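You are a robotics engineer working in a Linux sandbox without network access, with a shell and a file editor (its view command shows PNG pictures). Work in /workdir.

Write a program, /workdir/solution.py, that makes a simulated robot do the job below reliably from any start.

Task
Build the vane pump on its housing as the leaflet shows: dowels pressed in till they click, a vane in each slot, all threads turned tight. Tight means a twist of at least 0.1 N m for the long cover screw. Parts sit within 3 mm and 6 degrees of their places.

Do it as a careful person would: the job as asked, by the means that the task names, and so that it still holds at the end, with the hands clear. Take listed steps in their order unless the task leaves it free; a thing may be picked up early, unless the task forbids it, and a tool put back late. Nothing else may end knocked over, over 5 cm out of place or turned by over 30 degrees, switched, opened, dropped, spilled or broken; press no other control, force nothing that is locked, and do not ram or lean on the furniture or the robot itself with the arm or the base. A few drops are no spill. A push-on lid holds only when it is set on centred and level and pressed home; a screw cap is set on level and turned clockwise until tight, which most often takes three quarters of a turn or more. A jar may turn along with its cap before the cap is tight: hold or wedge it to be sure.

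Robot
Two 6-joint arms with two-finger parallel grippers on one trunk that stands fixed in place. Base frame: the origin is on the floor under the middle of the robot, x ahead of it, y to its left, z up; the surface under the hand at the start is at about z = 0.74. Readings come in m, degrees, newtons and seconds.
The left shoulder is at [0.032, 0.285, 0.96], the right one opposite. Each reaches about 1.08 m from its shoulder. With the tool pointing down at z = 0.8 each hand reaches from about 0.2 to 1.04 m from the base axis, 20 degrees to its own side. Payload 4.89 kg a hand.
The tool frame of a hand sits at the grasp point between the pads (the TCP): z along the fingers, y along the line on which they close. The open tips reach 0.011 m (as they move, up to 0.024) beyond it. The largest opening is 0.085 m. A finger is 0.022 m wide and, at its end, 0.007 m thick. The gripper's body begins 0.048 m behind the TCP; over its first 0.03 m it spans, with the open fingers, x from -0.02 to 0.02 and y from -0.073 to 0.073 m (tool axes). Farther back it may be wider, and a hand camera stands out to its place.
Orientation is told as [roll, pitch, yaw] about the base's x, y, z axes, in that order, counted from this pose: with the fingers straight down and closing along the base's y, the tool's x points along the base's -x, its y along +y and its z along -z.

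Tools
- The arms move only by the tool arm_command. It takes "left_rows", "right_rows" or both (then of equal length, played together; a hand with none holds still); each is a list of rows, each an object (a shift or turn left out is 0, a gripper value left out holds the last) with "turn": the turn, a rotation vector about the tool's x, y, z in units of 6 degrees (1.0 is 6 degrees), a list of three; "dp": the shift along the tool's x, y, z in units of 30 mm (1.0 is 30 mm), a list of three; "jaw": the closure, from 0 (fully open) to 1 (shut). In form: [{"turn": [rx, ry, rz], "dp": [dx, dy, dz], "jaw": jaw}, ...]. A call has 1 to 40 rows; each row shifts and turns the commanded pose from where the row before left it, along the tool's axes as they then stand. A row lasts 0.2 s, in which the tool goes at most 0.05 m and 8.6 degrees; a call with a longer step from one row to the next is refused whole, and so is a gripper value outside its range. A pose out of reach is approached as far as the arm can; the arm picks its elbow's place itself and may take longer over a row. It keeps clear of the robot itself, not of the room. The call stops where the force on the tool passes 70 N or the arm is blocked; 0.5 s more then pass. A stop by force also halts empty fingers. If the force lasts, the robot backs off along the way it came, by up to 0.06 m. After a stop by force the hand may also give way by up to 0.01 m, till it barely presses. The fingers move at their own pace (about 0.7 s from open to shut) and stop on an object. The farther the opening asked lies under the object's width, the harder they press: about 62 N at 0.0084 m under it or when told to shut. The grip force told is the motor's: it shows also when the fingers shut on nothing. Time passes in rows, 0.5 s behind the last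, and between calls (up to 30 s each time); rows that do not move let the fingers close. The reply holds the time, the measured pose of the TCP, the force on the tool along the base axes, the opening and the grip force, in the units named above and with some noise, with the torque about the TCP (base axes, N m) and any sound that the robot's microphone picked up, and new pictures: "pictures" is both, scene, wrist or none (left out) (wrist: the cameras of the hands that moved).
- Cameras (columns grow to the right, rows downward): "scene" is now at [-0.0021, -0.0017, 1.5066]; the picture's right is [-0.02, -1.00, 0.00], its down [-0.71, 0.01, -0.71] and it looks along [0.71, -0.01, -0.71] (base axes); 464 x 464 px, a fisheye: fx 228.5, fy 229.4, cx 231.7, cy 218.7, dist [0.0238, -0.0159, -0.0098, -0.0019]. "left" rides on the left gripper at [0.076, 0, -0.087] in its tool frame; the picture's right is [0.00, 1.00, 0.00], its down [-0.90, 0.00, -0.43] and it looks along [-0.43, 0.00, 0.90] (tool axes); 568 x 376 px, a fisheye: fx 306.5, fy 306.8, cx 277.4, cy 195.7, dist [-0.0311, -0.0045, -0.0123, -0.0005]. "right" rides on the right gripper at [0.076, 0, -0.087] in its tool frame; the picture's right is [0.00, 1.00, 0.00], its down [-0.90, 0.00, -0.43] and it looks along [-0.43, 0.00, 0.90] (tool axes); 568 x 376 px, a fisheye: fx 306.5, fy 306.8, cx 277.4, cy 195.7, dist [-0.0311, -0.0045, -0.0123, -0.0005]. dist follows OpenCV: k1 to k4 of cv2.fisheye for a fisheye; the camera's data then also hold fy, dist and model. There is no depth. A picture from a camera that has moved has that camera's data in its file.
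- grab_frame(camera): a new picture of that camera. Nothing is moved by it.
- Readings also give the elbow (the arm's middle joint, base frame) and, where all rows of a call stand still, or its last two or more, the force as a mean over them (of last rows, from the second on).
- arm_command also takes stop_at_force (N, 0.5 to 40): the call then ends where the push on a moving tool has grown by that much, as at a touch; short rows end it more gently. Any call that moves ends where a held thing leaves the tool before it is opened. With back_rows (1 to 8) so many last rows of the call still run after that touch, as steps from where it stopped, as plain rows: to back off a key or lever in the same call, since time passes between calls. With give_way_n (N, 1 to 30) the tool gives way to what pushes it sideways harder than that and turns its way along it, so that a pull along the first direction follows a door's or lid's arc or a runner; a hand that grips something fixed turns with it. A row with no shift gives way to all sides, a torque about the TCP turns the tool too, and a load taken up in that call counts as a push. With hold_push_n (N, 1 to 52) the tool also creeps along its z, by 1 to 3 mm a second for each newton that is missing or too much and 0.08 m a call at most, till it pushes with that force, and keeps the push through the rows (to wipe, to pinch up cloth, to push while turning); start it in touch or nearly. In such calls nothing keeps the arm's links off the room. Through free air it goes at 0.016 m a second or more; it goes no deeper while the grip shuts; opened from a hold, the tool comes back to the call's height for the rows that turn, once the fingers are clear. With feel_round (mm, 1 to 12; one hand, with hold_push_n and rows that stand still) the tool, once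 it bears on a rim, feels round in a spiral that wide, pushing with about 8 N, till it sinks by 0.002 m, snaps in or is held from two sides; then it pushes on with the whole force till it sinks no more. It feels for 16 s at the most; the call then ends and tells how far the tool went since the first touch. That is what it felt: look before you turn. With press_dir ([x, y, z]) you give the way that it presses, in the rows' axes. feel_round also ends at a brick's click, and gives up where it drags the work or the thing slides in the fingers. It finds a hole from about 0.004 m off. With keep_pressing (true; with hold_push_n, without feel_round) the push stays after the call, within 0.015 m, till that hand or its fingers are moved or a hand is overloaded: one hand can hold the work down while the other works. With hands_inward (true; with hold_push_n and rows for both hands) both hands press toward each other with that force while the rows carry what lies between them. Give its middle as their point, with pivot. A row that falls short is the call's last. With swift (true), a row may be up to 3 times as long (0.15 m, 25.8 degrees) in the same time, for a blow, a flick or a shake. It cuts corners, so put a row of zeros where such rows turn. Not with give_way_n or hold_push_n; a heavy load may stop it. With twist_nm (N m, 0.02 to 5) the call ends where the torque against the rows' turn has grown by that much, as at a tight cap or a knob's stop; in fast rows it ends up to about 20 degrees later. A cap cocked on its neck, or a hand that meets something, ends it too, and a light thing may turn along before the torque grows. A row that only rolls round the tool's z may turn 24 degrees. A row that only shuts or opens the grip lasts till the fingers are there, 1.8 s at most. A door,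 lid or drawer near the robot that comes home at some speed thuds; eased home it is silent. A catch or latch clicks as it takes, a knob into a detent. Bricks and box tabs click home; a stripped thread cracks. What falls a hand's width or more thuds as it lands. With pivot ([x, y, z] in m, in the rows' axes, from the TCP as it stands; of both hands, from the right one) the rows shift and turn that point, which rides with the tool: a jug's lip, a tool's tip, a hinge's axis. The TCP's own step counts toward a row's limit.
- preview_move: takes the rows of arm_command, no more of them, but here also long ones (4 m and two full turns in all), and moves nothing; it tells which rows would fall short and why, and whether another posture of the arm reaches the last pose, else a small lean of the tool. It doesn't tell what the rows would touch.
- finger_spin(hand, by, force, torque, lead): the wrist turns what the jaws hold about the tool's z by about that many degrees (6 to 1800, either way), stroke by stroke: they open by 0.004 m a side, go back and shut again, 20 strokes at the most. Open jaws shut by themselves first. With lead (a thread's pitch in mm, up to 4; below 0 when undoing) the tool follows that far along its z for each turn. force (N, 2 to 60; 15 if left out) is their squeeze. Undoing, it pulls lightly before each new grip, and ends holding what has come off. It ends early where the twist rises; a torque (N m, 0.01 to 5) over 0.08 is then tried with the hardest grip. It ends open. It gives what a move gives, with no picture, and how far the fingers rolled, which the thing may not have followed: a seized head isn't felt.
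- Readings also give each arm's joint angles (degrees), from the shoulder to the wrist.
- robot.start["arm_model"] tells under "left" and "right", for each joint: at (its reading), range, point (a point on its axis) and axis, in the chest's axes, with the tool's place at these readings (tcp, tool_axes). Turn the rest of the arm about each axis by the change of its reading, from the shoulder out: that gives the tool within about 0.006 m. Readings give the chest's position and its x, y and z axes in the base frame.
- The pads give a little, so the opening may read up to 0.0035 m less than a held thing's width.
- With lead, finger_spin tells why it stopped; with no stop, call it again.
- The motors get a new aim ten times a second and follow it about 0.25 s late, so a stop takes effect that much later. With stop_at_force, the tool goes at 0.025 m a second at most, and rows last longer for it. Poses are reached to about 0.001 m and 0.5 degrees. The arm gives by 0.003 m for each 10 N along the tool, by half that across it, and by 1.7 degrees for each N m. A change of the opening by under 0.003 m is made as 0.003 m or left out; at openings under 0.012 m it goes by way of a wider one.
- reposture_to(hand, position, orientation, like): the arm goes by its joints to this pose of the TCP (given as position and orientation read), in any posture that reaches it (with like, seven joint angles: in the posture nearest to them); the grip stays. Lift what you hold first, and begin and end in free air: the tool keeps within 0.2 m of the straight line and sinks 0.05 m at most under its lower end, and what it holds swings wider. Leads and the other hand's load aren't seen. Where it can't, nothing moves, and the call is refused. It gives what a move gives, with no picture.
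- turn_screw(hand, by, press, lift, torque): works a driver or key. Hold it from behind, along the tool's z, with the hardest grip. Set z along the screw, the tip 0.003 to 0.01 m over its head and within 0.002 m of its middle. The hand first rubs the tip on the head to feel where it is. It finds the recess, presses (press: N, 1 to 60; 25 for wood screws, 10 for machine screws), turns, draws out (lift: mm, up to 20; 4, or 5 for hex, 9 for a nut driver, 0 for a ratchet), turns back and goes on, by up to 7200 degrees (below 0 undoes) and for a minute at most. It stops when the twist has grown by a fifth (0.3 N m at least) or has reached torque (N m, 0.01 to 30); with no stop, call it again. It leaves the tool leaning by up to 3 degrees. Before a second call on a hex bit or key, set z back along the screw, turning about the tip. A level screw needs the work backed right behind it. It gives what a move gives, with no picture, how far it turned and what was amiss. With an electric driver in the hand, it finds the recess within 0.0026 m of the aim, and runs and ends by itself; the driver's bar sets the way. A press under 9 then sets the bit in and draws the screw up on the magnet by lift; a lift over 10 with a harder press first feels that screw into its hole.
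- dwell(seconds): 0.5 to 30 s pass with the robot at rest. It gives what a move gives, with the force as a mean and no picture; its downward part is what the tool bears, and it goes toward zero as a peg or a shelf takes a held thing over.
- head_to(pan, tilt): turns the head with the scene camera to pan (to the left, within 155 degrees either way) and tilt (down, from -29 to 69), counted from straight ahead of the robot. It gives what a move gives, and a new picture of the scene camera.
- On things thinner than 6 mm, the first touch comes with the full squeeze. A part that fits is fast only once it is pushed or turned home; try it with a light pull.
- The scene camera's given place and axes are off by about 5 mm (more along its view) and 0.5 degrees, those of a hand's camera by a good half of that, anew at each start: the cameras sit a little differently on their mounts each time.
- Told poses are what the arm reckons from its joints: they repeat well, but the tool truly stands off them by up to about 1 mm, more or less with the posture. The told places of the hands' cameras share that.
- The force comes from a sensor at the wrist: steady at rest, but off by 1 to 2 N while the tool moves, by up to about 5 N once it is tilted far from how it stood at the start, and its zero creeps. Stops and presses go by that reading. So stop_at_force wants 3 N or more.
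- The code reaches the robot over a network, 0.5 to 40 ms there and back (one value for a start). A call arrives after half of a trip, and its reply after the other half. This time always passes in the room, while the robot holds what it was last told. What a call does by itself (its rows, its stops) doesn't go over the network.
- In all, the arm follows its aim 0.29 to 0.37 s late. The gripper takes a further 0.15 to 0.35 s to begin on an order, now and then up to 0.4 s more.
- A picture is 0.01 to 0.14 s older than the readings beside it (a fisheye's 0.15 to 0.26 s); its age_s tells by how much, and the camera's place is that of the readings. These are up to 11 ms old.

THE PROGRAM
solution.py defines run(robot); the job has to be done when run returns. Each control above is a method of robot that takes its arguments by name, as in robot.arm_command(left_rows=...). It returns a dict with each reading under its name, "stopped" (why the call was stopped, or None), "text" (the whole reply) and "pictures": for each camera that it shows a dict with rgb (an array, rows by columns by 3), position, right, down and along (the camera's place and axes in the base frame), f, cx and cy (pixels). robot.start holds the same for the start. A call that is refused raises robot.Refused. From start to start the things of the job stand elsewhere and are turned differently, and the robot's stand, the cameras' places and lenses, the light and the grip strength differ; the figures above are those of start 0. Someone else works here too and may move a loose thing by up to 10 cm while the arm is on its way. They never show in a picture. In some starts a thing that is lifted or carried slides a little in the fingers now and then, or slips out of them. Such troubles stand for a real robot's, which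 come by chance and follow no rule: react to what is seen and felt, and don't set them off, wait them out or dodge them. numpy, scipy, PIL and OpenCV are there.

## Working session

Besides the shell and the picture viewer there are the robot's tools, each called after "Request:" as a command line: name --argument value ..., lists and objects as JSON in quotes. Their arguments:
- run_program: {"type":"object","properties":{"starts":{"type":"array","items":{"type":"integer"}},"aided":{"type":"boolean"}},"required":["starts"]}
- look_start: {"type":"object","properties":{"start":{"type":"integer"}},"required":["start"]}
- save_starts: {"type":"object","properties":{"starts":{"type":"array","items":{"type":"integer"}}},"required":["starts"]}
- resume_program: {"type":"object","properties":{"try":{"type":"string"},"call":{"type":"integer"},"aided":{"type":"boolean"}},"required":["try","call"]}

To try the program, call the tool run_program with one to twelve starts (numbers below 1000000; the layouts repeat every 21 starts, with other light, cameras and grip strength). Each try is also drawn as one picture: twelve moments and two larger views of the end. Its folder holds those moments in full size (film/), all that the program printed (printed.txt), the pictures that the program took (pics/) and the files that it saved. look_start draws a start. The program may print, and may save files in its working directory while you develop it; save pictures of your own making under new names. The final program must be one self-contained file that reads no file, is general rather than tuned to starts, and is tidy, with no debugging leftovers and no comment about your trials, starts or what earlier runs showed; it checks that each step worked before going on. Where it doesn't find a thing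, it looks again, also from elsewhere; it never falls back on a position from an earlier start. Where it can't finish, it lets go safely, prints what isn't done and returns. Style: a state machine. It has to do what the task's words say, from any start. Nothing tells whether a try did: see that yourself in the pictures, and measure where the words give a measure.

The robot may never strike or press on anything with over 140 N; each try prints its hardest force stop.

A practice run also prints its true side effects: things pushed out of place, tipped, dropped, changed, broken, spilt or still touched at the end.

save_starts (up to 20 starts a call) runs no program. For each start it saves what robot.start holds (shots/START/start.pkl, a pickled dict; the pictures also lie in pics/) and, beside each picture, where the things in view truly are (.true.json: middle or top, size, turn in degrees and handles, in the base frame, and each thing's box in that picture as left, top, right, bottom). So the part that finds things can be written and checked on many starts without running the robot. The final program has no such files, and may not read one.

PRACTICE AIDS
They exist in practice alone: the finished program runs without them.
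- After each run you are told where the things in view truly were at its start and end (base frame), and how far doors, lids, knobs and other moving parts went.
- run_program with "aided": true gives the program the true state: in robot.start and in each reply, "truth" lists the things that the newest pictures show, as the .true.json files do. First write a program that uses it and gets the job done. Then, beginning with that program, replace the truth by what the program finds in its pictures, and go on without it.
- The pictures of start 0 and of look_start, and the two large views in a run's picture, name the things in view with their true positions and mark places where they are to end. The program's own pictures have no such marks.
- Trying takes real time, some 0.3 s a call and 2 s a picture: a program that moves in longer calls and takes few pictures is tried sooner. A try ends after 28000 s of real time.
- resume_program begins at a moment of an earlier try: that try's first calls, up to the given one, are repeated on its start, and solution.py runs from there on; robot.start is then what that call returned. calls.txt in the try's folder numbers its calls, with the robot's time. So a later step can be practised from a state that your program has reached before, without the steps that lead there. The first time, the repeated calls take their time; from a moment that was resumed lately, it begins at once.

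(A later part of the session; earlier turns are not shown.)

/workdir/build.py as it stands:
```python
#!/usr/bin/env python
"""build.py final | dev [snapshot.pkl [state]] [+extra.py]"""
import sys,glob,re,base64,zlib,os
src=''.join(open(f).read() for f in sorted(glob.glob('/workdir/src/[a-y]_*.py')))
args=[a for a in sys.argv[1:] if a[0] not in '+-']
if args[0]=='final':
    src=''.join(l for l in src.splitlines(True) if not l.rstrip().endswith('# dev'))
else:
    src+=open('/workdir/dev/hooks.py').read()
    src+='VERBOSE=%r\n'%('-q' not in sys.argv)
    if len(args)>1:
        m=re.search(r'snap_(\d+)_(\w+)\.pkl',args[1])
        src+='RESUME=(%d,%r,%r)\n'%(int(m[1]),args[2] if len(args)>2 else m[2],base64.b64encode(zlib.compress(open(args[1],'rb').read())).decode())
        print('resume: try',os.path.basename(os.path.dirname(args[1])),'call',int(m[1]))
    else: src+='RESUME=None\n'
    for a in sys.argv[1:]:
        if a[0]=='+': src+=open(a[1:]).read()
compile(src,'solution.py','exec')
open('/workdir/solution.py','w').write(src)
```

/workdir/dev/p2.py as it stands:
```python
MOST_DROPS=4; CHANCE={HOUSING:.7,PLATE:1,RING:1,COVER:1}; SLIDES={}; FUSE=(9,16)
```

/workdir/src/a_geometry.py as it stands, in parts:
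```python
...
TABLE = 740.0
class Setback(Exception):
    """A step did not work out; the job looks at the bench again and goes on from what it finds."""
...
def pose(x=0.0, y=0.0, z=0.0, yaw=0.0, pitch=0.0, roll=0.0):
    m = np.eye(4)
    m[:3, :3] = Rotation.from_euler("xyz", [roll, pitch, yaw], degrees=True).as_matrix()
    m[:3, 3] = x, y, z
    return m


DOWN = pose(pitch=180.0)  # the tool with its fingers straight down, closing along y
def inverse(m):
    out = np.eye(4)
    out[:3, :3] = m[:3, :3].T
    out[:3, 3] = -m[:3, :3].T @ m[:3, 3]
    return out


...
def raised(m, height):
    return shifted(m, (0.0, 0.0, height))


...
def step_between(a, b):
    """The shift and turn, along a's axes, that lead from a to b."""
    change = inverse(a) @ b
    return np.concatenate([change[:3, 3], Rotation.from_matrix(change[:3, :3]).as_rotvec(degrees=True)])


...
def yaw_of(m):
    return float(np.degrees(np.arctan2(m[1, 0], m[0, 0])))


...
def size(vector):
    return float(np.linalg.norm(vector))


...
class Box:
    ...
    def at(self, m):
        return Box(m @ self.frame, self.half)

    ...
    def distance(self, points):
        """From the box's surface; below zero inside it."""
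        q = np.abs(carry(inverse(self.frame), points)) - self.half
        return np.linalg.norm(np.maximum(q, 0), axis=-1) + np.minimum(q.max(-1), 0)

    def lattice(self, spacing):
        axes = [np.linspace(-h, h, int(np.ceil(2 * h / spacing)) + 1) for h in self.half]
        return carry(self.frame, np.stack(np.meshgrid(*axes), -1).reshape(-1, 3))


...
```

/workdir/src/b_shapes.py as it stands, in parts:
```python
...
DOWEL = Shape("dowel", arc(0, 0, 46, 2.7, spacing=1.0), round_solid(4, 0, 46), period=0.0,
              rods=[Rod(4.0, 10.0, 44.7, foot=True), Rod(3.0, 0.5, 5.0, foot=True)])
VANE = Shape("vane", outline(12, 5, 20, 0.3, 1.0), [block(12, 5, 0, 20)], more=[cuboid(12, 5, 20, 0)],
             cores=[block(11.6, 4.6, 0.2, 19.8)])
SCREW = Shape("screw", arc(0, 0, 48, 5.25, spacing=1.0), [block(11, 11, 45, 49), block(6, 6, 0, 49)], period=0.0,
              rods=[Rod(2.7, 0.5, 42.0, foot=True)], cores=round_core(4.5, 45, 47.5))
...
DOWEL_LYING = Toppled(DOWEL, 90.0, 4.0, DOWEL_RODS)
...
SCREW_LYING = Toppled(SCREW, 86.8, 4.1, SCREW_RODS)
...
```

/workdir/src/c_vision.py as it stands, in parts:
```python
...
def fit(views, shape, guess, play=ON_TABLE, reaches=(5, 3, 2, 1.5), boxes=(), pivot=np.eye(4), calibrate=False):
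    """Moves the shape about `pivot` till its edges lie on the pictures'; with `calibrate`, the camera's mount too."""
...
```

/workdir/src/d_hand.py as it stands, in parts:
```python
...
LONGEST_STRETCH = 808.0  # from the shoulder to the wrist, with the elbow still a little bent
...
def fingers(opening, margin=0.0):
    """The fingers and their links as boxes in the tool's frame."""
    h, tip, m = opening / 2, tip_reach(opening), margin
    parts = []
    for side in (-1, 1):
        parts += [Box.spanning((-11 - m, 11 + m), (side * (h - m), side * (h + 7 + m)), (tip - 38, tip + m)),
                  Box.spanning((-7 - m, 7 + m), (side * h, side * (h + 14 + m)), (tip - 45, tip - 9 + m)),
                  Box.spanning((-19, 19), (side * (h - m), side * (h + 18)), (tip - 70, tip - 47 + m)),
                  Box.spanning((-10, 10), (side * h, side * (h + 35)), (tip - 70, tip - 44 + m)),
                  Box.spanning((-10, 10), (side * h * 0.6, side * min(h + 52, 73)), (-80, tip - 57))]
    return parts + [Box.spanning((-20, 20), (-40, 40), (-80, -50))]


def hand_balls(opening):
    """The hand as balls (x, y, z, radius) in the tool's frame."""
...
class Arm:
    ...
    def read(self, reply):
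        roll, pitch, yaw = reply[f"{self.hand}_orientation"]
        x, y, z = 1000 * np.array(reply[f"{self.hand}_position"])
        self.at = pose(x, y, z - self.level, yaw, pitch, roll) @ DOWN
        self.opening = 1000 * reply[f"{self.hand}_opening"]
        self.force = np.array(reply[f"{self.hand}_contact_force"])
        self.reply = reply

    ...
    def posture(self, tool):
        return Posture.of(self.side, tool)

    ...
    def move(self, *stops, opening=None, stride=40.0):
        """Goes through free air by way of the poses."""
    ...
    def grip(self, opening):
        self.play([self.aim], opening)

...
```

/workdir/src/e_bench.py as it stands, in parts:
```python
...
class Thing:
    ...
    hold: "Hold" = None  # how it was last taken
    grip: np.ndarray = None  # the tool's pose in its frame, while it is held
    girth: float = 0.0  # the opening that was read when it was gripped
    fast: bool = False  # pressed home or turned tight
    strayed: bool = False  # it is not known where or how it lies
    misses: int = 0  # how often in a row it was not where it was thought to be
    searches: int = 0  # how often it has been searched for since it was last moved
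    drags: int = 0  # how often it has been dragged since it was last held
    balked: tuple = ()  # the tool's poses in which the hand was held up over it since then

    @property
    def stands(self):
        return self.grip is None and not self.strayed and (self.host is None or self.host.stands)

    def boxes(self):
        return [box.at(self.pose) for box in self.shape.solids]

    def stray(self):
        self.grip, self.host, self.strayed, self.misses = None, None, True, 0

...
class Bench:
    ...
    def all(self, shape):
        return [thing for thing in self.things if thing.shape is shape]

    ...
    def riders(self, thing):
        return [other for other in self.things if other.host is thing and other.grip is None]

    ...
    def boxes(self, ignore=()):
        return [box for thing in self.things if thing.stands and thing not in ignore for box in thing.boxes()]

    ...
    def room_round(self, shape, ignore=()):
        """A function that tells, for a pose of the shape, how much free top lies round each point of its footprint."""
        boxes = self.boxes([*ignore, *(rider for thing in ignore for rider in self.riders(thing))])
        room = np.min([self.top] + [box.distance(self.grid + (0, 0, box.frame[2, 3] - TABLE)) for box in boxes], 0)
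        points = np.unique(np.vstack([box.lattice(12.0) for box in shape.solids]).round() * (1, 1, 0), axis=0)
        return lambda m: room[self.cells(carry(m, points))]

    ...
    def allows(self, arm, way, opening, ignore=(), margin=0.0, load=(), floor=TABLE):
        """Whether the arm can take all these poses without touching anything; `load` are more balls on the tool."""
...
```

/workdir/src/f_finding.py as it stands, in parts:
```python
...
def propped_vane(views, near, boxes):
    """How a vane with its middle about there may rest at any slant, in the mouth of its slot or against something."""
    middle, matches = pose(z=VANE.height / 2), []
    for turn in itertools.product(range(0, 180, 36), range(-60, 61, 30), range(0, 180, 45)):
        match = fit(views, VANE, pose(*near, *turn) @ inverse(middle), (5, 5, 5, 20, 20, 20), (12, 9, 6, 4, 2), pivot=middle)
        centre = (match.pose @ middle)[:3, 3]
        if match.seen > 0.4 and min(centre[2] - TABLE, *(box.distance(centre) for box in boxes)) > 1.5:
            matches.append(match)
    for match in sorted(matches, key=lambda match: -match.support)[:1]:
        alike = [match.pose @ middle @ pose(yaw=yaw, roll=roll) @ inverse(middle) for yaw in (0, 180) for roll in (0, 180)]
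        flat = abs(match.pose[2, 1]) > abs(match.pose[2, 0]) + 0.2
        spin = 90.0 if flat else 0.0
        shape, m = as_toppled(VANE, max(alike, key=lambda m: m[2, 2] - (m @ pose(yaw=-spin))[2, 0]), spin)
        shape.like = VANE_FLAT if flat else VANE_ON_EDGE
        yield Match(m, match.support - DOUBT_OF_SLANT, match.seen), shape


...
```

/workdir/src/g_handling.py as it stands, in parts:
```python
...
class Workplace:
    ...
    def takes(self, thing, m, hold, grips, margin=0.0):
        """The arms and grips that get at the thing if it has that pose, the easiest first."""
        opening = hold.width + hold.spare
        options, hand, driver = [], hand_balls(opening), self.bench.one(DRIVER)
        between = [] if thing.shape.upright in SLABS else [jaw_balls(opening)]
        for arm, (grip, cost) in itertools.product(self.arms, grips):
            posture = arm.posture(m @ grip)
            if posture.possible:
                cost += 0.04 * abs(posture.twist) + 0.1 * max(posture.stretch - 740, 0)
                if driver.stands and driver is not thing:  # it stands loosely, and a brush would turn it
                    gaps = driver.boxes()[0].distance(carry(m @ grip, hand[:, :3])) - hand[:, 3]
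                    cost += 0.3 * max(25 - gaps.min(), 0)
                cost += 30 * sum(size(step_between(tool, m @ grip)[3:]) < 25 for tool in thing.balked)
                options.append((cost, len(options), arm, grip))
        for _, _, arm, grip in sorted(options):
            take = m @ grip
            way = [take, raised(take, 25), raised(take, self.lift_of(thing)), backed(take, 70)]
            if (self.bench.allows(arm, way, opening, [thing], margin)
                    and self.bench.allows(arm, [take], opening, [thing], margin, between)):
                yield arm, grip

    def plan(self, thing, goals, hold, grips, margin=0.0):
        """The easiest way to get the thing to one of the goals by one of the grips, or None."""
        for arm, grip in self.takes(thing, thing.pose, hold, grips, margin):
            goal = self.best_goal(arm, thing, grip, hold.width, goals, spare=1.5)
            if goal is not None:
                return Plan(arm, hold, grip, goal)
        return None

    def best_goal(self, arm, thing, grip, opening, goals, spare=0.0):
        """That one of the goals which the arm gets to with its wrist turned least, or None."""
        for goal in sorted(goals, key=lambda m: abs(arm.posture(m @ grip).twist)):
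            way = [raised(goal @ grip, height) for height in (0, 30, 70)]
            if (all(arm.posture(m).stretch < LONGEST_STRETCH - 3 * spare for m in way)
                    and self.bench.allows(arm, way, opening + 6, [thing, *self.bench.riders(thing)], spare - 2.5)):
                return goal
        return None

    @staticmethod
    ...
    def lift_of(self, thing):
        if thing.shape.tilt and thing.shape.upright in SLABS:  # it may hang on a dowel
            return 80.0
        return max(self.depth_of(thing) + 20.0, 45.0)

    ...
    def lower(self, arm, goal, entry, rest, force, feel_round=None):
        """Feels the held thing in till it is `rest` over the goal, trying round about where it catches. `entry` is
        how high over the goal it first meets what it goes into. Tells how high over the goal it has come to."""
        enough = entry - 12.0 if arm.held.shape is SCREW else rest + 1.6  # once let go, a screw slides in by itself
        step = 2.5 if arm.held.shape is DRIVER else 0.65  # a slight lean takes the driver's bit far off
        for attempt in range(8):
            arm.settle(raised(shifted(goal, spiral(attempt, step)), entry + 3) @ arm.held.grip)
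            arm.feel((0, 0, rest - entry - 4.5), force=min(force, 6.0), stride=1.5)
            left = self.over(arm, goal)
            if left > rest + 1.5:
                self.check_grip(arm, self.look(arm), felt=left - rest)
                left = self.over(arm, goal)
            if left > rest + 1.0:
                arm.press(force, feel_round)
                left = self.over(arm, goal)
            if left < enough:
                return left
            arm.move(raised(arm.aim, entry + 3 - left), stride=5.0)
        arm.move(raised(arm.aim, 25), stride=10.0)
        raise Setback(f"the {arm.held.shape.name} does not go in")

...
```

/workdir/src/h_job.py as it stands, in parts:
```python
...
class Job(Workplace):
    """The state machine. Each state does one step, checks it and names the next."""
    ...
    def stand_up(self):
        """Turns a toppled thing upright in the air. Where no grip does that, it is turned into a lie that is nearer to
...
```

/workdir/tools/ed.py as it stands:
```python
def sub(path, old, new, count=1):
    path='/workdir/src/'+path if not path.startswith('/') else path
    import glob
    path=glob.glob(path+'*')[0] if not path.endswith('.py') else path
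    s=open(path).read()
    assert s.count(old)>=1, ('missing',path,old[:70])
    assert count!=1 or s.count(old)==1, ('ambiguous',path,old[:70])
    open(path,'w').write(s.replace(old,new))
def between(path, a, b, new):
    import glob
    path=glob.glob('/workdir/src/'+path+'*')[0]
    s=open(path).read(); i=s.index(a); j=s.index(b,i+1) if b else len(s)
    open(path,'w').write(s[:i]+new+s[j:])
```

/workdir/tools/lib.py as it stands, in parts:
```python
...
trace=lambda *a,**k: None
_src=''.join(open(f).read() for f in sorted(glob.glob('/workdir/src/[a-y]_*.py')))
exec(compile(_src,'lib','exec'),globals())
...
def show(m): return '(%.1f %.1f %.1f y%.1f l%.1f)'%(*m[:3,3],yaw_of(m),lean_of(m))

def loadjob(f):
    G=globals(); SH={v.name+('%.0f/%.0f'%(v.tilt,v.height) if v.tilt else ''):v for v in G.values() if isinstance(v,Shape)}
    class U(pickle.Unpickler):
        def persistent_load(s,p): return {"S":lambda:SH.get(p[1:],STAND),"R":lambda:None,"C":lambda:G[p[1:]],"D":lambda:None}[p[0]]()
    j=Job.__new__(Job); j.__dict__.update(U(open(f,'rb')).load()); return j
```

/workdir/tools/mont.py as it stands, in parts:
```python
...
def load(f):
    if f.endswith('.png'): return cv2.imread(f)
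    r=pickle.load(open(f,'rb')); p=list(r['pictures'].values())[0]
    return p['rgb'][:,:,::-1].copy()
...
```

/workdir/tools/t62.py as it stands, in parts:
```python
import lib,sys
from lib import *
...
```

```bash
cd /workdir && cp -r src src_old8 && python3 - <<'EOF'
exec(open('tools/ed.py').read())
sub('d','''    for side in (-1, 1):
        balls += [(x, side * (h + y), tip - z, 1.5) for x in (-11, -4, 4, 11) for y in (0.5, 7) for z in (0, 9, 22, 36)]
        balls += [(x, side * (h + 14), tip - z, 1.5) for x in (-7, 7) for z in (9, 22, 36)]
''','''    along = np.arange(0, 46, 4.5)  # so closely that no pin gets in between
    for side in (-1, 1):
        balls += [(x, side * (h + y), tip - z, 1.5) for x in (-11, -4, 4, 11) for y in (0.5, 7) for z in along[:-2]]
        balls += [(x, side * (h + y), tip - z, 1.5) for x in (-7, 7) for y in (0.5, 7) for z in along[-2:]]
        balls += [(x, side * (h + 14), tip - z, 1.5) for x in (-7, 0, 7) for z in along[2:]]
''')
sub('e','''    balked: tuple = ()  # the tool's poses in which the hand was held up over it since then
''','''    balked: tuple = ()  # the tool's poses in which the hand was held up, at it or with it, since it was last gripped
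''')
sub('e','''    def stray(self):
''','''    def balks(self, tool):
        """How often the hand was held up in about that orientation."""
        return sum(size(step_between(other, tool)[3:]) < 25 for other in self.balked)

    def stray(self):
''')
sub('g','''                cost += 30 * sum(size(step_between(tool, m @ grip)[3:]) < 25 for tool in thing.balked)
                options.append((cost, len(options), arm, grip))''','''                options.append((cost + 30 * thing.balks(m @ grip), len(options), arm, grip))''')
sub('g','''goals, spare=1.5)''','''goals, spares=(1.5,))''')
sub('g','''    def best_goal(self, arm, thing, grip, opening, goals, spare=0.0):
        """That one of the goals which the arm gets to with its wrist turned least, or None."""
        for goal in sorted(goals, key=lambda m: abs(arm.posture(m @ grip).twist)):
            way = [raised(goal @ grip, height) for height in (0, 30, 70)]
            if (all(arm.posture(m).stretch < LONGEST_STRETCH - 3 * spare for m in way)
                    and self.bench.allows(arm, way, opening + 6, [thing, *self.bench.riders(thing)], spare - 2.5)):
                return goal
        return None
''','''    def best_goal(self, arm, thing, grip, opening, goals, spares=(3.5, 1.5, 0.0)):
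        """That one of the goals which the arm gets to with most room to spare and its wrist turned least, or None."""
        goals = sorted(goals, key=lambda m: (thing.balks(m @ grip), abs(arm.posture(m @ grip).twist)))
        ignore = [thing, *self.bench.riders(thing)]
        for spare, goal in itertools.product(spares, goals):
            way = [raised(goal @ grip, height) for height in (0, 10, 30, 70)]
            if (all(arm.posture(m).stretch < LONGEST_STRETCH - 3 * spare for m in way)
                    and all(self.bench.allows(arm, way, opening + wider, ignore, spare - 2.5) for wider in (6, 0))):
                return goal
        return None
''')
sub('g','''        arm.move(raised(arm.aim, 25), stride=10.0)
        raise Setback(f"the {arm.held.shape.name} does not go in")''','''        arm.held.balked += (arm.aim,)
        arm.move(raised(arm.aim, 25), stride=10.0)
        raise Setback(f"the {arm.held.shape.name} does not go in")''')
EOF
cd tools && cat > t74.py <<'EOF'
import sys,os,glob,time,pickle
ver,out=sys.argv[1],sys.argv[2]
code=open('lib.py').read().replace("'/workdir/src/[a-y]_*.py'",repr(f'/workdir/{ver}/[a-y]_*.py'))
exec(code)
class Got(Exception): pass
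def take(self,thing,plan):
    thing.hold,thing.grip,plan.arm.held=plan.hold,plan.grip,thing; self._plan=plan
def sight(self,arm,orientation): raise Got(arm,orientation)
Job.take=take; Job.sight_pump=sight
def dn(self,thing,keep_free=None): raise Setback('draw near')
Job.draw_near=dn
def sd(self,arm,goal): raise Got(arm,goal@arm.held.grip)
Job.set_down=sd; Job.drag=dn
res={}
for f in sorted(glob.glob('/workdir/runs/068_start*/snap_*.pkl')):
    st=os.path.basename(f)[10:-4]
    if not st.startswith(('set_','tighten','move_h')): continue
    j=loadjob(f); t=time.time(); j._plan=None
    try: r=getattr(j,st)()
    except Got as g:
        arm,o=g.args; th=arm.held
        way=[o]; hb=hand_balls(th.hold.width+6)
        r=(arm.hand,show(th.pose@th.grip@DOWN) if j._plan else '-',round(yaw_of(o@DOWN)),round(arm.posture(o).twist))
    except Setback as s: r=str(s)
    res[f[14:]]=(r,time.time()-t)
pickle.dump(res,open(out,'wb'))
EOF
(OMP_NUM_THREADS=1 python3 t74.py src_old8 /tmp/old.pkl 2>&1 | tail -5 | cut -c1-200) & (OMP_NUM_THREADS=1 python3 t74.py src /tmp/new.pkl 2>&1 | tail -5 | cut -c1-200); wait
cat > t75.py <<'EOF'
import pickle
a,b=(pickle.load(open(f'/tmp/{n}.pkl','rb')) for n in ('old','new'))
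print(len(a),'time',sum(v[1] for v in a.values()),sum(v[1] for v in b.values()),max(v[1] for v in b.values()))
d=[k for k in a if a[k][0]!=b[k][0]]
print(len(d),'differ')
for k in d[:70]: print(k[4:].replace('/snap_',' ')[:-4],a[k][0],'->',b[k][0])
EOF
python3 t75.py | cut -c1-200
```

```text
228 time 39.64947962760925 45.661438941955566 2.234276533126831
24 differ
start64 0420_set_screw ('right', '(870.5 -280.3 810.6 y7.9 l0.0)', 24, 2) -> ('right', '(870.5 -280.3 810.6 y7.9 l0.0)', 54, 32)
start64 0474_set_screw ('right', '(870.0 -319.9 810.6 y-50.1 l0.0)', 10, -7) -> ('right', '(870.0 -319.9 810.6 y-50.1 l0.0)', 55, 38)
start65 0441_set_screw ('right', '(867.0 -180.6 811.7 y10.0 l6.0)', 25, 3) -> ('right', '(867.0 -180.6 811.7 y10.0 l6.0)', 55, 33)
start65 0459_set_screw ('right', '(867.8 -218.2 811.7 y-30.1 l6.0)', 30, 2) -> ('right', '(867.8 -218.2 811.7 y-30.1 l6.0)', 60, 33)
start66 0386_set_screw ('right', '(870.2 -230.2 810.6 y10.0 l0.0)', 25, -2) -> ('right', '(870.2 -230.2 810.6 y10.0 l0.0)', 55, 28)
start66 0409_set_screw ('right', '(870.1 -270.2 810.6 y-49.9 l0.0)', 25, 4) -> ('right', '(870.1 -270.2 810.6 y-49.9 l0.0)', 55, 34)
start67 0418_set_screw ('right', '(869.9 -180.4 810.6 y10.0 l0.0)', 23, 7) -> ('right', '(869.9 -180.4 810.6 y10.0 l0.0)', 53, 37)
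start67 0434_set_screw ('right', '(870.1 -220.9 810.6 y-50.2 l0.0)', 8, -2) -> ('right', '(870.1 -220.9 810.6 y-50.2 l0.0)', 53, 43)
start68 0501_set_screw ('right', '(919.6 -329.5 810.6 y-10.0 l0.0)', 20, -3) -> ('right', '(919.6 -329.5 810.6 y-10.0 l0.0)', 65, 42)
start68 0519_set_screw ('right', '(920.6 -369.7 810.6 y-49.8 l0.0)', 25, 7) -> ('right', '(920.6 -369.7 810.6 y-49.8 l0.0)', 55, 37)
start69 0367_set_screw ('right', '(919.7 -278.6 810.6 y7.8 l0.0)', 25, 6) -> ('right', '(919.7 -278.6 810.6 y7.8 l0.0)', 55, 36)
start69 0406_set_screw ('right', '(920.1 -318.9 810.6 y-50.0 l0.0)', 10, -3) -> ('right', '(920.1 -318.9 810.6 y-50.0 l0.0)', 55, 42)
start70 0513_set_screw ('right', '(919.9 -331.2 810.6 y-7.9 l0.0)', 19, -3) -> ('right', '(919.9 -331.2 810.6 y-7.9 l0.0)', 64, 42)
start70 0530_set_screw ('right', '(920.7 -370.6 810.6 y-49.7 l0.0)', 9, -7) -> ('right', '(920.7 -370.6 810.6 y-49.7 l0.0)', 54, 38)
start71 0393_set_screw ('right', '(870.4 -329.7 810.6 y-10.0 l0.0)', 16, -1) -> ('right', '(870.4 -329.7 810.6 y-10.0 l0.0)', 61, 44)
start71 0410_set_screw ('right', '(870.3 -369.8 810.6 y-50.1 l0.0)', 21, -2) -> ('right', '(870.3 -369.8 810.6 y-50.1 l0.0)', 51, 28)
start72 0374_set_screw ('right', '(920.7 -329.7 810.6 y-10.0 l0.0)', 20, -1) -> ('right', '(920.7 -329.7 810.6 y-10.0 l0.0)', 65, 44)
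start72 0390_set_screw ('right', '(920.1 -369.8 810.6 y-49.8 l0.0)', 10, -5) -> ('right', '(920.1 -369.8 810.6 y-49.8 l0.0)', 55, 40)
start73 0459_set_screw ('right', '(918.5 -328.7 810.6 y-7.8 l0.0)', 20, -4) -> ('right', '(918.5 -328.7 810.6 y-7.8 l0.0)', 65, 41)
start73 0476_set_screw ('right', '(920.3 -368.7 810.6 y-49.8 l0.0)', 25, 7) -> ('right', '(920.3 -368.7 810.6 y-49.8 l0.0)', 55, 37)
start74 0360_set_screw ('right', '(869.0 -330.3 810.6 y-7.9 l0.0)', 19, -3) -> ('right', '(869.0 -330.3 810.6 y-7.9 l0.0)', 64, 42)
start74 0382_set_screw ('right', '(870.3 -370.2 810.6 y-49.9 l0.0)', 9, -7) -> ('right', '(870.3 -370.2 810.6 y-49.9 l0.0)', 54, 38)
start75 0398_set_screw ('right', '(919.5 -229.8 810.6 y12.1 l0.0)', 25, 0) -> ('right', '(919.5 -229.8 810.6 y12.1 l0.0)', 55, 30)
start75 0415_set_screw ('right', '(920.0 -270.4 810.6 y-49.8 l0.0)', 25, 6) -> ('right', '(920.0 -270.4 810.6 y-49.8 l0.0)', 55, 36)
```

```bash
cd /workdir/tools && cat > t76.py <<'EOF'
import sys,os,glob,time,pickle
ver=sys.argv[1]
exec(open('lib.py').read().replace("'/workdir/src/[a-y]_*.py'",repr(f'/workdir/{ver}/[a-y]_*.py')))
class Got(Exception): pass
def take(self,thing,plan):
    thing.hold,thing.grip,plan.arm.held=plan.hold,plan.grip,thing
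def travel(self,arm,goal,opening=None): raise Got(arm,raised(goal,-self.lift_of(arm.held)))
def sd(self,arm,goal): raise Setback('down')
Job.take=take; Job.travel=travel; Job.set_down=sd; Job.make_room=lambda s,t: False
rng=np.random.default_rng(5)
fs=[sorted(glob.glob(f'/workdir/runs/068_start{n}/snap_*_set_dowel.pkl'))[0] for n in (64,66,68,69,72)]
for sh in (DOWEL_LYING,SCREW_LYING):
    out=[]; t0=time.time()
    for k in range(40):
        j=loadjob(fs[k%5]); th=j.bench.all(sh.upright)[k//5%2]; rack=th.host; th.host=None; th.shape=sh
        room=j.bench.room_round(sh,[th])
        while True:
            m=pose(rng.uniform(700,930),rack.pose[1,3]+rng.uniform(-150,150),TABLE,rng.uniform(0,360))
            if room(m).min()>15: break
        th.pose=m
        try: j.stand_up(); out.append('v')
        except Got as g:
            arm,tool=g.args
            pts=np.vstack([b.lattice(1.0) for o in j.bench.riders(rack) for b in o.boxes()])
            out.append('%.0f'%min(f.at(raised(tool,h)).distance(pts).min() for op in (th.hold.width,th.hold.width+11) for f in fingers(op) for h in (0,5,10,20)))
        except Setback as s: out.append('d' if 'down' in str(s) else 'X')
    print(ver,sh.name,' '.join(out),'%.0fs'%(time.time()-t0),flush=True)
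EOF
(OMP_NUM_THREADS=1 python3 t76.py src_old8 2>&1 | tail -5 | cut -c1-250) & (OMP_NUM_THREADS=1 python3 t76.py src 2>&1 | tail -5 | cut -c1-250); wait
```

```text
src_old8 toppled dowel -7 -3 8 5 -1 8 8 8 27 27 8 -1 8 8 -1 28 8 27 8 8 8 8 6 8 -1 26 26 27 d 27 8 8 -1 -1 8 8 28 d 27 12 32s
src_old8 toppled screw 30 9 30 12 30 5 d 10 1 10 10 10 12 28 30 d 5 10 9 10 30 10 10 10 d d 10 10 10 5 30 30 12 28 30 5 -4 10 3 10 17s
src toppled dowel 27 27 8 5 26 8 8 8 27 27 8 27 8 8 26 28 8 27 8 8 8 8 6 8 26 26 26 27 d 27 8 8 26 26 8 8 28 d 27 12 34s
src toppled screw 30 9 28 12 28 5 d 10 2 10 10 10 12 28 28 d 5 10 9 10 30 10 10 10 d d 10 10 10 5 30 30 12 28 28 5 d 10 3 10 18s
```

```bash
cd /workdir/tools && sed "s#^import lib,sys#import sys,types\nlib=types.ModuleType('lib'); sys.modules['lib']=lib; exec(open('lib.py').read().replace('/workdir/src/','/workdir/src_old8/'),lib.__dict__)#" t62.py > t62o.py && (OMP_NUM_THREADS=1 python3 t62o.py new 2>&1 | tail -12 | cut -c1-100 > /tmp/a.txt) & (cd /workdir/tools; OMP_NUM_THREADS=1 python3 t62.py new 2>&1 | tail -12 | cut -c1-100 > /tmp/b.txt); wait; paste /tmp/a.txt /tmp/b.txt; cat t42.py 2>/dev/null | head -30 || cat /workdir/tools/t42.py | head -30; cat /workdir/dev/s1.py /workdir/dev/x9.py | head -60
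```

```text
ROTOR_TIPPED ........ 8s	ROTOR_TIPPED ........ 8s
ROTOR_ON_RIM ........ 9s	ROTOR_ON_RIM ........ 9s
ROTOR_OVER ........ 12s	ROTOR_OVER ........ 12s
SEAL_ON_RIM .X...X.. 8s	SEAL_ON_RIM .X...X.. 9s
SEAL_OVER ........ 7s	SEAL_OVER ........ 7s
DOWEL_LYING ........ 8s	DOWEL_LYING ........ 9s
SCREW_LYING ........ 3s	SCREW_LYING ........ 3s
SCREW_OVER ........ 3s	SCREW_OVER ........ 3s
VANE_FLAT ........ 4s	VANE_FLAT ........ 4s
VANE_ON_EDGE ........ 4s	VANE_ON_EDGE ........ 4s
STOP_AFTER=1
# drop practice in whole runs: CHANCE = {kind: probability per lift}
import random as _random
_rng = _random.Random()
_grasp = Workplace.grasp
def _gr(self, thing, plan):
    _S["fuse"] = None
    if not thing.shape.tilt and not getattr(thing, "was_dropped", 0) and _S.get("drops", 0) < MOST_DROPS and _rng.random() < CHANCE.get(thing.shape, 0):
        _S["fuse"] = _rng.randint(*FUSE)
    return _grasp(self, thing, plan)
Workplace.grasp = _gr
_play = Arm.play
def _pl(self, way, opening=None, **options):
    if self.held and _S.get("fuse") is not None:
        k = _S["fuse"]
        if k >= len(way): _S["fuse"] = max(k - len(way) - 2, 0)
        else:
            _S["fuse"] = None; _S["drops"] = _S.get("drops", 0) + 1; self.held.was_dropped = 1; rows = []
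            for m in (way + way[-1:] * 4)[:k + 3]:
                step = step_between(self.aim, m); rows.append({"dp": (step[:3] / 30).tolist(), "turn": (step[3:] / 6).tolist()}); self.aim = m
            rows[k]["jaw"] = float(1 - (self.held.hold.width + 6) / FULL_OPENING)
            trace(f"-- DROP {self.held.shape.name} row {k} of {len(way)}")
            r = self.robot.arm_command(**{f"{self.hand}_rows": rows}); r[f"{self.hand}_gripper_force"] = 0.0; r["stopped"] = "dropped"
            return self.take_note(r)
    return _play(self, way, opening, **options)
Arm.play = _pl
_S["most"] = 1500
_grasp2 = Workplace.grasp
def _gr2(self, thing, plan):
    s = min(6.0, plan.hold.ceiling - plan.hold.floor - 2.5) if not thing.shape.tilt and _rng.random() < SLIDES.get(thing.shape, 0) else 0
    if s: trace(f"-- SLIDE {thing.shape.name} {s}"); plan = replace(plan, grip=raised(plan.grip, s))
    _grasp2(self, thing, plan)
    if s: thing.grip = raised(thing.grip, -s)
Workplace.grasp = _gr2
```

```bash
cd /workdir && head -5 dev/p.py dev/p0.py dev/p2.py | cut -c1-200; cat > dev/p3.py <<'EOF'
CHANCE = {DOWEL: 0.8, SCREW: 0.8}; SLIDES = {}; MOST_DROPS = 4; FUSE = (2, 9)
EOF
./build.py dev +dev/p3.py +dev/x9.py -q; awk 'length>124' src/*.py | cut -c1-60 | grep -v "trace" | head; cat tools/st.sh tools/sd.sh
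```

```text
==> dev/p.py <==
MOST_DROPS=5; CHANCE={HOUSING:.1,SEAL:.35,DOWEL:.25,PLATE:.2,RING:.2,ROTOR:.3,VANE:.2,COVER:.25,SCREW:.5}; SLIDES={}; FUSE=(3,18)

==> dev/p0.py <==
MOST_DROPS=0; CHANCE={}; SLIDES={}; FUSE=(3,18)

==> dev/p2.py <==
MOST_DROPS=4; CHANCE={HOUSING:.7,PLATE:1,RING:1,COVER:1}; SLIDES={}; FUSE=(9,16)
        match = fit(views, VANE, pose(*near, *turn) @ invers
#!/bin/bash
# st.sh RUN : short status of every start of a run
for d in /workdir/runs/$1_start*; do echo "--- $(basename $d): $(grep '==' $d/log.txt | tail -1 | cut -c1-50) | $(tail -1 $d/printed.txt | cut -c1-150)"; grep -E '!!|\?\?|Error|\[arm_command\] [^N]' $d/log.txt | cut -c1-${W:-170} | head -${N:-8}; done
#!/bin/bash
for d in /workdir/runs/$1_start*; do echo "--- $(basename $d): $(grep '==' $d/log.txt | tail -1 | cut -c1-50) | $(tail -1 $d/printed.txt | cut -c1-150)"; grep -E 'SLID|DROP|FOUND|!!|Error|\[arm_command\] [^N]' $d/log.txt | grep -v 'has left the fingers' | sed -E 's/ #-?[0-9]+ +/ /; s/toppled //; s/host None //' | cut -c1-${W:-130} | head -${N:-22}; done
```

```bash
cd /workdir && python3 - <<'EOF'
exec(open('tools/ed.py').read())
sub('f','''        match = fit(views, VANE, pose(*near, *turn) @ inverse(middle), (5, 5, 5, 20, 20, 20), (12, 9, 6, 4, 2), pivot=middle)
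''','''        guess = pose(*near, *turn) @ inverse(middle)
        match = fit(views, VANE, guess, (5, 5, 5, 20, 20, 20), (12, 9, 6, 4, 2), pivot=middle)
''')
EOF
./build.py dev +dev/p3.py +dev/x9.py -q
```

```text
(no output)
```

Request:
run_program --starts '[81,76,77,82,83,86]' --aided true

```text
start 81: the program ran to its end; ended at 1224 s after 645 calls; force stops 0; side effects: none; picture: runs/074_start81/film.png
truly, at the start (base frame, m): vane pump housing middle [0.862, 0.065, 0.757], turned 42.0 degrees; lip seal middle [0.694, -0.126, 0.744], turned -16.0 degrees; bronze port plate middle [0.756, 0.305, 0.744], turned 132.0 degrees; cam ring middle [0.95, 0.273, 0.75], turned -78.0 degrees; slotted rotor middle [1.042, 0.445, 0.765], turned 53.0 degrees; carbon vane middle [0.84, -0.08, 0.754], turned 0.0 degrees; carbon vane middle [0.84, -0.12, 0.754], turned 0.0 degrees; carbon vane middle [0.84, -0.16, 0.754], turned 0.0 degrees; carbon vane middle [0.88, -0.08, 0.754], turned 0.0 degrees; carbon vane middle [0.88, -0.12, 0.754], turned 0.0 degrees; carbon vane middle [0.88, -0.16, 0.754], turned 0.0 degrees; vane pump cover middle [0.694, 0.121, 0.752], turned -106.0 degrees; stepped dowel middle [0.87, 0.358, 0.776], turned -90.0 degrees; stepped dowel middle [0.87, 0.324, 0.776], turned -90.0 degrees; long cover screw middle [0.87, -0.23, 0.768], turned -90.0 degrees; long cover screw middle [0.87, -0.27, 0.768], turned -90.0 degrees
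truly, at the end (base frame, m): vane pump housing middle [0.711, -0.03, 0.757], turned 0.0 degrees; bronze port plate middle [0.712, -0.03, 0.778], turned -180.0 degrees; cam ring middle [0.712, -0.03, 0.792], turned 0.0 degrees; vane pump cover middle [0.712, -0.03, 0.814], turned -179.0 degrees; long cover screw middle [0.879, -0.2, 0.744], turned 55.0 degrees; long cover screw middle [0.87, -0.27, 0.768], turned -90.0 degrees; electric cross screwdriver middle [0.85, -0.371, 0.899], turned 0.0 degrees; way bar (green end pushed in: it drives in; red: o middle [0.85, -0.376, 0.848], slid to 0.005 (shut -0.005, open 0.005)
truly, parts that move: electric cross screwdriver shaft turns from 0 (shut) to 360 (open) degrees: 0 at the start, 0 to 0 on the way, 0 at the end; way bar (green end pushed in: it drives in; red: o slides from -5 (shut) to 5 (open) mm: 5 at the start, 5 to 5 on the way, 5 at the end
set_dowel: the dowel has left the fingers
set_dowel: the dowel has left the fingers
set_vane: the vane has left the fingers
set_screw: the screw has left the fingers
stand_up: no grip gets at the toppled screw
stand_up: no grip gets at the toppled screw
stand_up: no grip gets at the toppled screw
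stand_up: no grip gets at the toppled screw
stand_up: no grip gets at the toppled screw
stand_up: no grip gets at the toppled screw
Not done: 2 x screw not built in

start 76: the program ran to its end; ended at 1173 s after 630 calls; force stops 0; side effects: none; picture: runs/074_start76/film.png
truly, at the start (base frame, m): vane pump housing middle [0.867, 0.086, 0.757], turned 19.0 degrees; lip seal middle [0.971, 0.268, 0.744], turned -131.0 degrees; bronze port plate middle [0.77, 0.242, 0.744], turned -76.0 degrees; cam ring middle [0.683, -0.036, 0.75], turned 62.0 degrees; slotted rotor middle [0.787, 0.39, 0.765], turned -170.0 degrees; carbon vane middle [0.84, -0.08, 0.754], turned 0.0 degrees; carbon vane middle [0.84, -0.12, 0.754], turned 0.0 degrees; carbon vane middle [0.84, -0.16, 0.754], turned 0.0 degrees; carbon vane middle [0.88, -0.08, 0.754], turned 0.0 degrees; carbon vane middle [0.88, -0.12, 0.754], turned 0.0 degrees; carbon vane middle [0.88, -0.16, 0.754], turned 0.0 degrees; vane pump cover middle [0.747, -0.206, 0.752], turned 148.0 degrees; stepped dowel middle [0.87, 0.358, 0.776], turned -90.0 degrees; stepped dowel middle [0.87, 0.324, 0.776], turned -90.0 degrees; long cover screw middle [0.87, -0.23, 0.768], turned -90.0 degrees; long cover screw middle [0.87, -0.27, 0.768], turned -90.0 degrees
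truly, at the end (base frame, m): vane pump housing middle [0.69, -0.051, 0.757], turned -91.0 degrees; bronze port plate middle [0.69, -0.051, 0.778], turned -91.0 degrees; cam ring middle [0.691, -0.051, 0.792], turned 89.0 degrees; slotted rotor middle [0.691, -0.051, 0.788], turned 148.0 degrees; carbon vane middle [0.678, -0.043, 0.792], turned -32.0 degrees; carbon vane middle [0.69, -0.065, 0.792], turned 88.0 degrees; carbon vane middle [0.705, -0.043, 0.792], turned 28.0 degrees; vane pump cover middle [0.691, -0.05, 0.814], turned -92.0 degrees; stepped dowel middle [0.707, -0.017, 0.787], turned -122.0 degrees; stepped dowel middle [0.674, -0.084, 0.787], turned -110.0 degrees; long cover screw middle [0.693, -0.088, 0.792], turned -131.0 degrees; long cover screw middle [0.687, -0.014, 0.792], turned -9.0 degrees; electric cross screwdriver middle [0.849, -0.369, 0.899], turned 1.0 degrees; way bar (green end pushed in: it drives in; red: o middle [0.85, -0.374, 0.849], slid to 0.005 (shut -0.005, open 0.005)
truly, parts that move: way bar (green end pushed in: it drives in; red: o slides from -5 (shut) to 5 (open) mm: 5 at the start, 5 to 5 on the way, 5 at the end; electric cross screwdriver shaft turns from 0 (shut) to 360 (open) degrees: 0 at the start, -4487.1 to 0 on the way, -4487.1 at the end
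set_dowel: the dowel has left the fingers
set_screw: the screw has left the fingers
The pump is built.

start 77: the program ran to its end; ended at 1331 s after 677 calls; force stops 0; side effects: none; picture: runs/074_start77/film.png
truly, at the start (base frame, m): vane pump housing middle [0.863, -0.022, 0.757], turned -91.0 degrees; lip seal middle [0.969, 0.159, 0.744], turned 130.0 degrees; bronze port plate middle [0.758, 0.085, 0.744], turned -176.0 degrees; cam ring middle [0.883, 0.129, 0.75], turned 92.0 degrees; slotted rotor middle [0.693, 0.286, 0.765], turned 47.0 degrees; carbon vane middle [0.84, -0.18, 0.754], turned 0.0 degrees; carbon vane middle [0.84, -0.22, 0.754], turned 0.0 degrees; carbon vane middle [0.84, -0.26, 0.754], turned 0.0 degrees; carbon vane middle [0.88, -0.18, 0.754], turned 0.0 degrees; carbon vane middle [0.88, -0.22, 0.754], turned 0.0 degrees; carbon vane middle [0.88, -0.26, 0.754], turned 0.0 degrees; vane pump cover middle [0.681, -0.041, 0.752], turned 132.0 degrees; stepped dowel middle [0.87, 0.258, 0.776], turned -90.0 degrees; stepped dowel middle [0.87, 0.224, 0.776], turned -90.0 degrees; long cover screw middle [0.87, -0.33, 0.768], turned -90.0 degrees; long cover screw middle [0.87, -0.37, 0.768], turned -90.0 degrees
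truly, at the end (base frame, m): vane pump housing middle [0.661, 0.089, 0.757], turned -90.0 degrees; bronze port plate middle [0.661, 0.089, 0.778], turned 89.0 degrees; cam ring middle [0.661, 0.089, 0.792], turned 90.0 degrees; vane pump cover middle [0.661, 0.089, 0.814], turned 90.0 degrees; stepped dowel middle [0.645, 0.055, 0.787], turned -71.0 degrees; stepped dowel middle [0.677, 0.123, 0.787], turned -90.0 degrees; long cover screw middle [0.657, 0.126, 0.792], turned -36.0 degrees; long cover screw middle [0.665, 0.052, 0.792], turned 28.0 degrees; electric cross screwdriver middle [0.851, -0.472, 0.899], turned 0.0 degrees; way bar (green end pushed in: it drives in; red: o middle [0.851, -0.476, 0.848], slid to 0.005 (shut -0.005, open 0.005)
truly, parts that move: way bar (green end pushed in: it drives in; red: o slides from -5 (shut) to 5 (open) mm: 5 at the start, 5 to 5 on the way, 5 at the end; electric cross screwdriver shaft turns from 0 (shut) to 360 (open) degrees: 0 at the start, -4419.2 to 0 on the way, -4419.2 at the end
set_dowel: the dowel has left the fingers
set_screw: the screw has left the fingers
set_screw: the screw has left the fingers
stand_up: the toppled screw is not between the fingers
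The pump is built.

start 82: the program ran to its end; ended at 1488 s after 762 calls; force stops 0; side effects: none; picture: runs/074_start82/film.png
truly, at the start (base frame, m): vane pump housing middle [0.719, -0.4, 0.757], turned 32.0 degrees; lip seal middle [0.873, 0.021, 0.744], turned 100.0 degrees; bronze port plate middle [0.733, 0.085, 0.744], turned 9.0 degrees; cam ring middle [0.925, -0.092, 0.75], turned -162.0 degrees; slotted rotor middle [0.721, 0.27, 0.765], turned 4.0 degrees; carbon vane middle [0.84, -0.27, 0.754], turned 0.0 degrees; carbon vane middle [0.84, -0.31, 0.754], turned 0.0 degrees; carbon vane middle [0.88, -0.27, 0.754], turned 0.0 degrees; carbon vane middle [0.88, -0.31, 0.754], turned 0.0 degrees; vane pump cover middle [0.752, -0.045, 0.752], turned -18.0 degrees; stepped dowel middle [0.87, 0.208, 0.776], turned -90.0 degrees; stepped dowel middle [0.87, 0.174, 0.776], turned -90.0 degrees; long cover screw middle [0.87, -0.38, 0.768], turned -90.0 degrees; long cover screw middle [0.87, -0.42, 0.768], turned -90.0 degrees; electric cross screwdriver middle [0.85, -0.521, 0.899], turned 0.0 degrees; way bar (green end pushed in: it drives in; red: o middle [0.85, -0.526, 0.848], slid to 0.005 (shut -0.005, open 0.005)
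truly, at the end (base frame, m): vane pump housing middle [0.671, -0.14, 0.757], turned 87.0 degrees; bronze port plate middle [0.671, -0.14, 0.778], turned 86.0 degrees; cam ring middle [0.671, -0.141, 0.792], turned -93.0 degrees; vane pump cover middle [0.671, -0.141, 0.814], turned 86.0 degrees; stepped dowel middle [0.653, -0.174, 0.787], turned -81.0 degrees; stepped dowel middle [0.689, -0.108, 0.787], turned -105.0 degrees; long cover screw middle [0.669, -0.103, 0.792], turned -33.0 degrees; long cover screw middle [0.672, -0.178, 0.792], turned 56.0 degrees; electric cross screwdriver middle [0.849, -0.522, 0.899], turned 12.0 degrees; way bar (green end pushed in: it drives in; red: o middle [0.85, -0.526, 0.848], slid to 0.005 (shut -0.005, open 0.005)
truly, parts that move: way bar (green end pushed in: it drives in; red: o slides from -5 (shut) to 5 (open) mm: 5 at the start, 5 to 5 on the way, 5 at the end; electric cross screwdriver shaft turns from 0 (shut) to 360 (open) degrees: 0 at the start, -4463 to 0 on the way, -4463 at the end
set_dowel: the dowel has left the fingers
set_vane: the vane has left the fingers
set_vane: the vane has left the fingers
set_vane: the vane has left the fingers
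set_cover: the cover has left the fingers
set_screw: the screw has left the fingers
set_screw: the screw has left the fingers
The pump is built.

start 83: the program ran to its end; ended at 1449 s after 715 calls; force stops 0; side effects: none; picture: runs/074_start83/film.png
truly, at the start (base frame, m): vane pump housing middle [0.929, 0.07, 0.757], turned 4.0 degrees; lip seal middle [0.748, 0.187, 0.744], turned 177.0 degrees; bronze port plate middle [0.78, 0.059, 0.744], turned -132.0 degrees; cam ring middle [0.787, -0.112, 0.75], turned 170.0 degrees; slotted rotor middle [0.804, 0.278, 0.761], turned 86.0 degrees; carbon vane middle [0.84, -0.23, 0.754], turned 0.0 degrees; carbon vane middle [0.84, -0.27, 0.754], turned 0.0 degrees; carbon vane middle [0.84, -0.31, 0.754], turned 0.0 degrees; carbon vane middle [0.88, -0.23, 0.754], turned 0.0 degrees; carbon vane middle [0.88, -0.27, 0.754], turned 0.0 degrees; carbon vane middle [0.88, -0.31, 0.754], turned 0.0 degrees; vane pump cover middle [0.724, -0.318, 0.752], turned 39.0 degrees; stepped dowel middle [0.87, 0.208, 0.776], turned -90.0 degrees; stepped dowel middle [0.87, 0.174, 0.776], turned -90.0 degrees; long cover screw middle [0.87, -0.38, 0.768], turned -90.0 degrees; long cover screw middle [0.87, -0.42, 0.768], turned -90.0 degrees
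truly, at the end (base frame, m): vane pump housing middle [0.671, -0.05, 0.757], turned -91.0 degrees; bronze port plate middle [0.671, -0.051, 0.778], turned -91.0 degrees; cam ring middle [0.671, -0.051, 0.792], turned -91.0 degrees; vane pump cover middle [0.671, -0.051, 0.814], turned 90.0 degrees; long cover screw middle [0.74, -0.358, 0.744], turned 4.0 degrees; long cover screw middle [0.87, -0.42, 0.768], turned -90.0 degrees; electric cross screwdriver middle [0.85, -0.521, 0.899], turned 0.0 degrees; way bar (green end pushed in: it drives in; red: o middle [0.85, -0.526, 0.848], slid to 0.005 (shut -0.005, open 0.005)
truly, parts that move: electric cross screwdriver shaft turns from 0 (shut) to 360 (open) degrees: 0 at the start, 0 to 0 on the way, 0 at the end; way bar (green end pushed in: it drives in; red: o slides from -5 (shut) to 5 (open) mm: 5 at the start, 5 to 5 on the way, 5 at the end
set_dowel: the dowel has left the fingers
set_screw: the screw has left the fingers
stand_up: the toppled screw is in the fingers' way
find_stray: the screw is not found
stand_up: no grip gets at the toppled screw
find_stray: the screw is not found
stand_up: no grip gets at the toppled screw
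find_stray: the screw is not found
Not done: 2 x screw not built in

start 86: the program ran to its end; ended at 1356 s after 678 calls; force stops 0; side effects: none; picture: runs/074_start86/film.png
truly, at the start (base frame, m): vane pump housing middle [0.736, 0.171, 0.757], turned -129.0 degrees; lip seal middle [0.932, 0.436, 0.744], turned -51.0 degrees; bronze port plate middle [0.749, 0.419, 0.744], turned -26.0 degrees; cam ring middle [0.91, 0.226, 0.75], turned 51.0 degrees; slotted rotor middle [0.805, 0.308, 0.765], turned 17.0 degrees; carbon vane middle [0.84, -0.03, 0.754], turned 0.0 degrees; carbon vane middle [0.84, -0.07, 0.754], turned 0.0 degrees; carbon vane middle [0.84, -0.11, 0.754], turned 0.0 degrees; carbon vane middle [0.88, -0.03, 0.754], turned 0.0 degrees; carbon vane middle [0.88, -0.07, 0.754], turned 0.0 degrees; carbon vane middle [0.88, -0.11, 0.754], turned 0.0 degrees; vane pump cover middle [0.683, -0.135, 0.752], turned -85.0 degrees; stepped dowel middle [0.87, 0.408, 0.776], turned -90.0 degrees; stepped dowel middle [0.87, 0.374, 0.776], turned -90.0 degrees; long cover screw middle [0.87, -0.18, 0.768], turned -90.0 degrees; long cover screw middle [0.87, -0.22, 0.768], turned -90.0 degrees
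truly, at the end (base frame, m): vane pump housing middle [0.69, 0.03, 0.757], turned 90.0 degrees; bronze port plate middle [0.691, 0.03, 0.778], turned -90.0 degrees; cam ring middle [0.691, 0.031, 0.792], turned -90.0 degrees; vane pump cover middle [0.69, 0.03, 0.814], turned -90.0 degrees; stepped dowel middle [0.707, 0.064, 0.787], turned -130.0 degrees; stepped dowel middle [0.674, -0.004, 0.787], turned -143.0 degrees; long cover screw middle [0.868, -0.133, 0.744], turned -91.0 degrees; long cover screw middle [0.87, -0.22, 0.768], turned -90.0 degrees; electric cross screwdriver middle [0.85, -0.321, 0.899], turned 0.0 degrees; way bar (green end pushed in: it drives in; red: o middle [0.85, -0.325, 0.848], slid to 0.005 (shut -0.005, open 0.005)
truly, parts that move: way bar (green end pushed in: it drives in; red: o slides from -5 (shut) to 5 (open) mm: 5 at the start, 5 to 5 on the way, 5 at the end; electric cross screwdriver shaft turns from 0 (shut) to 360 (open) degrees: 0 at the start, 0 to 0 on the way, 0 at the end
set_dowel: the dowel has left the fingers
set_dowel: the dowel has left the fingers
set_screw: the screw has left the fingers
find_stray: the screw is not found
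find_stray: the screw is not found
find_stray: the screw is not found
find_stray: the screw is not found
find_stray: the screw is not found
stand_up: no grip gets at the toppled screw
Not done: 2 x screw not built in
```

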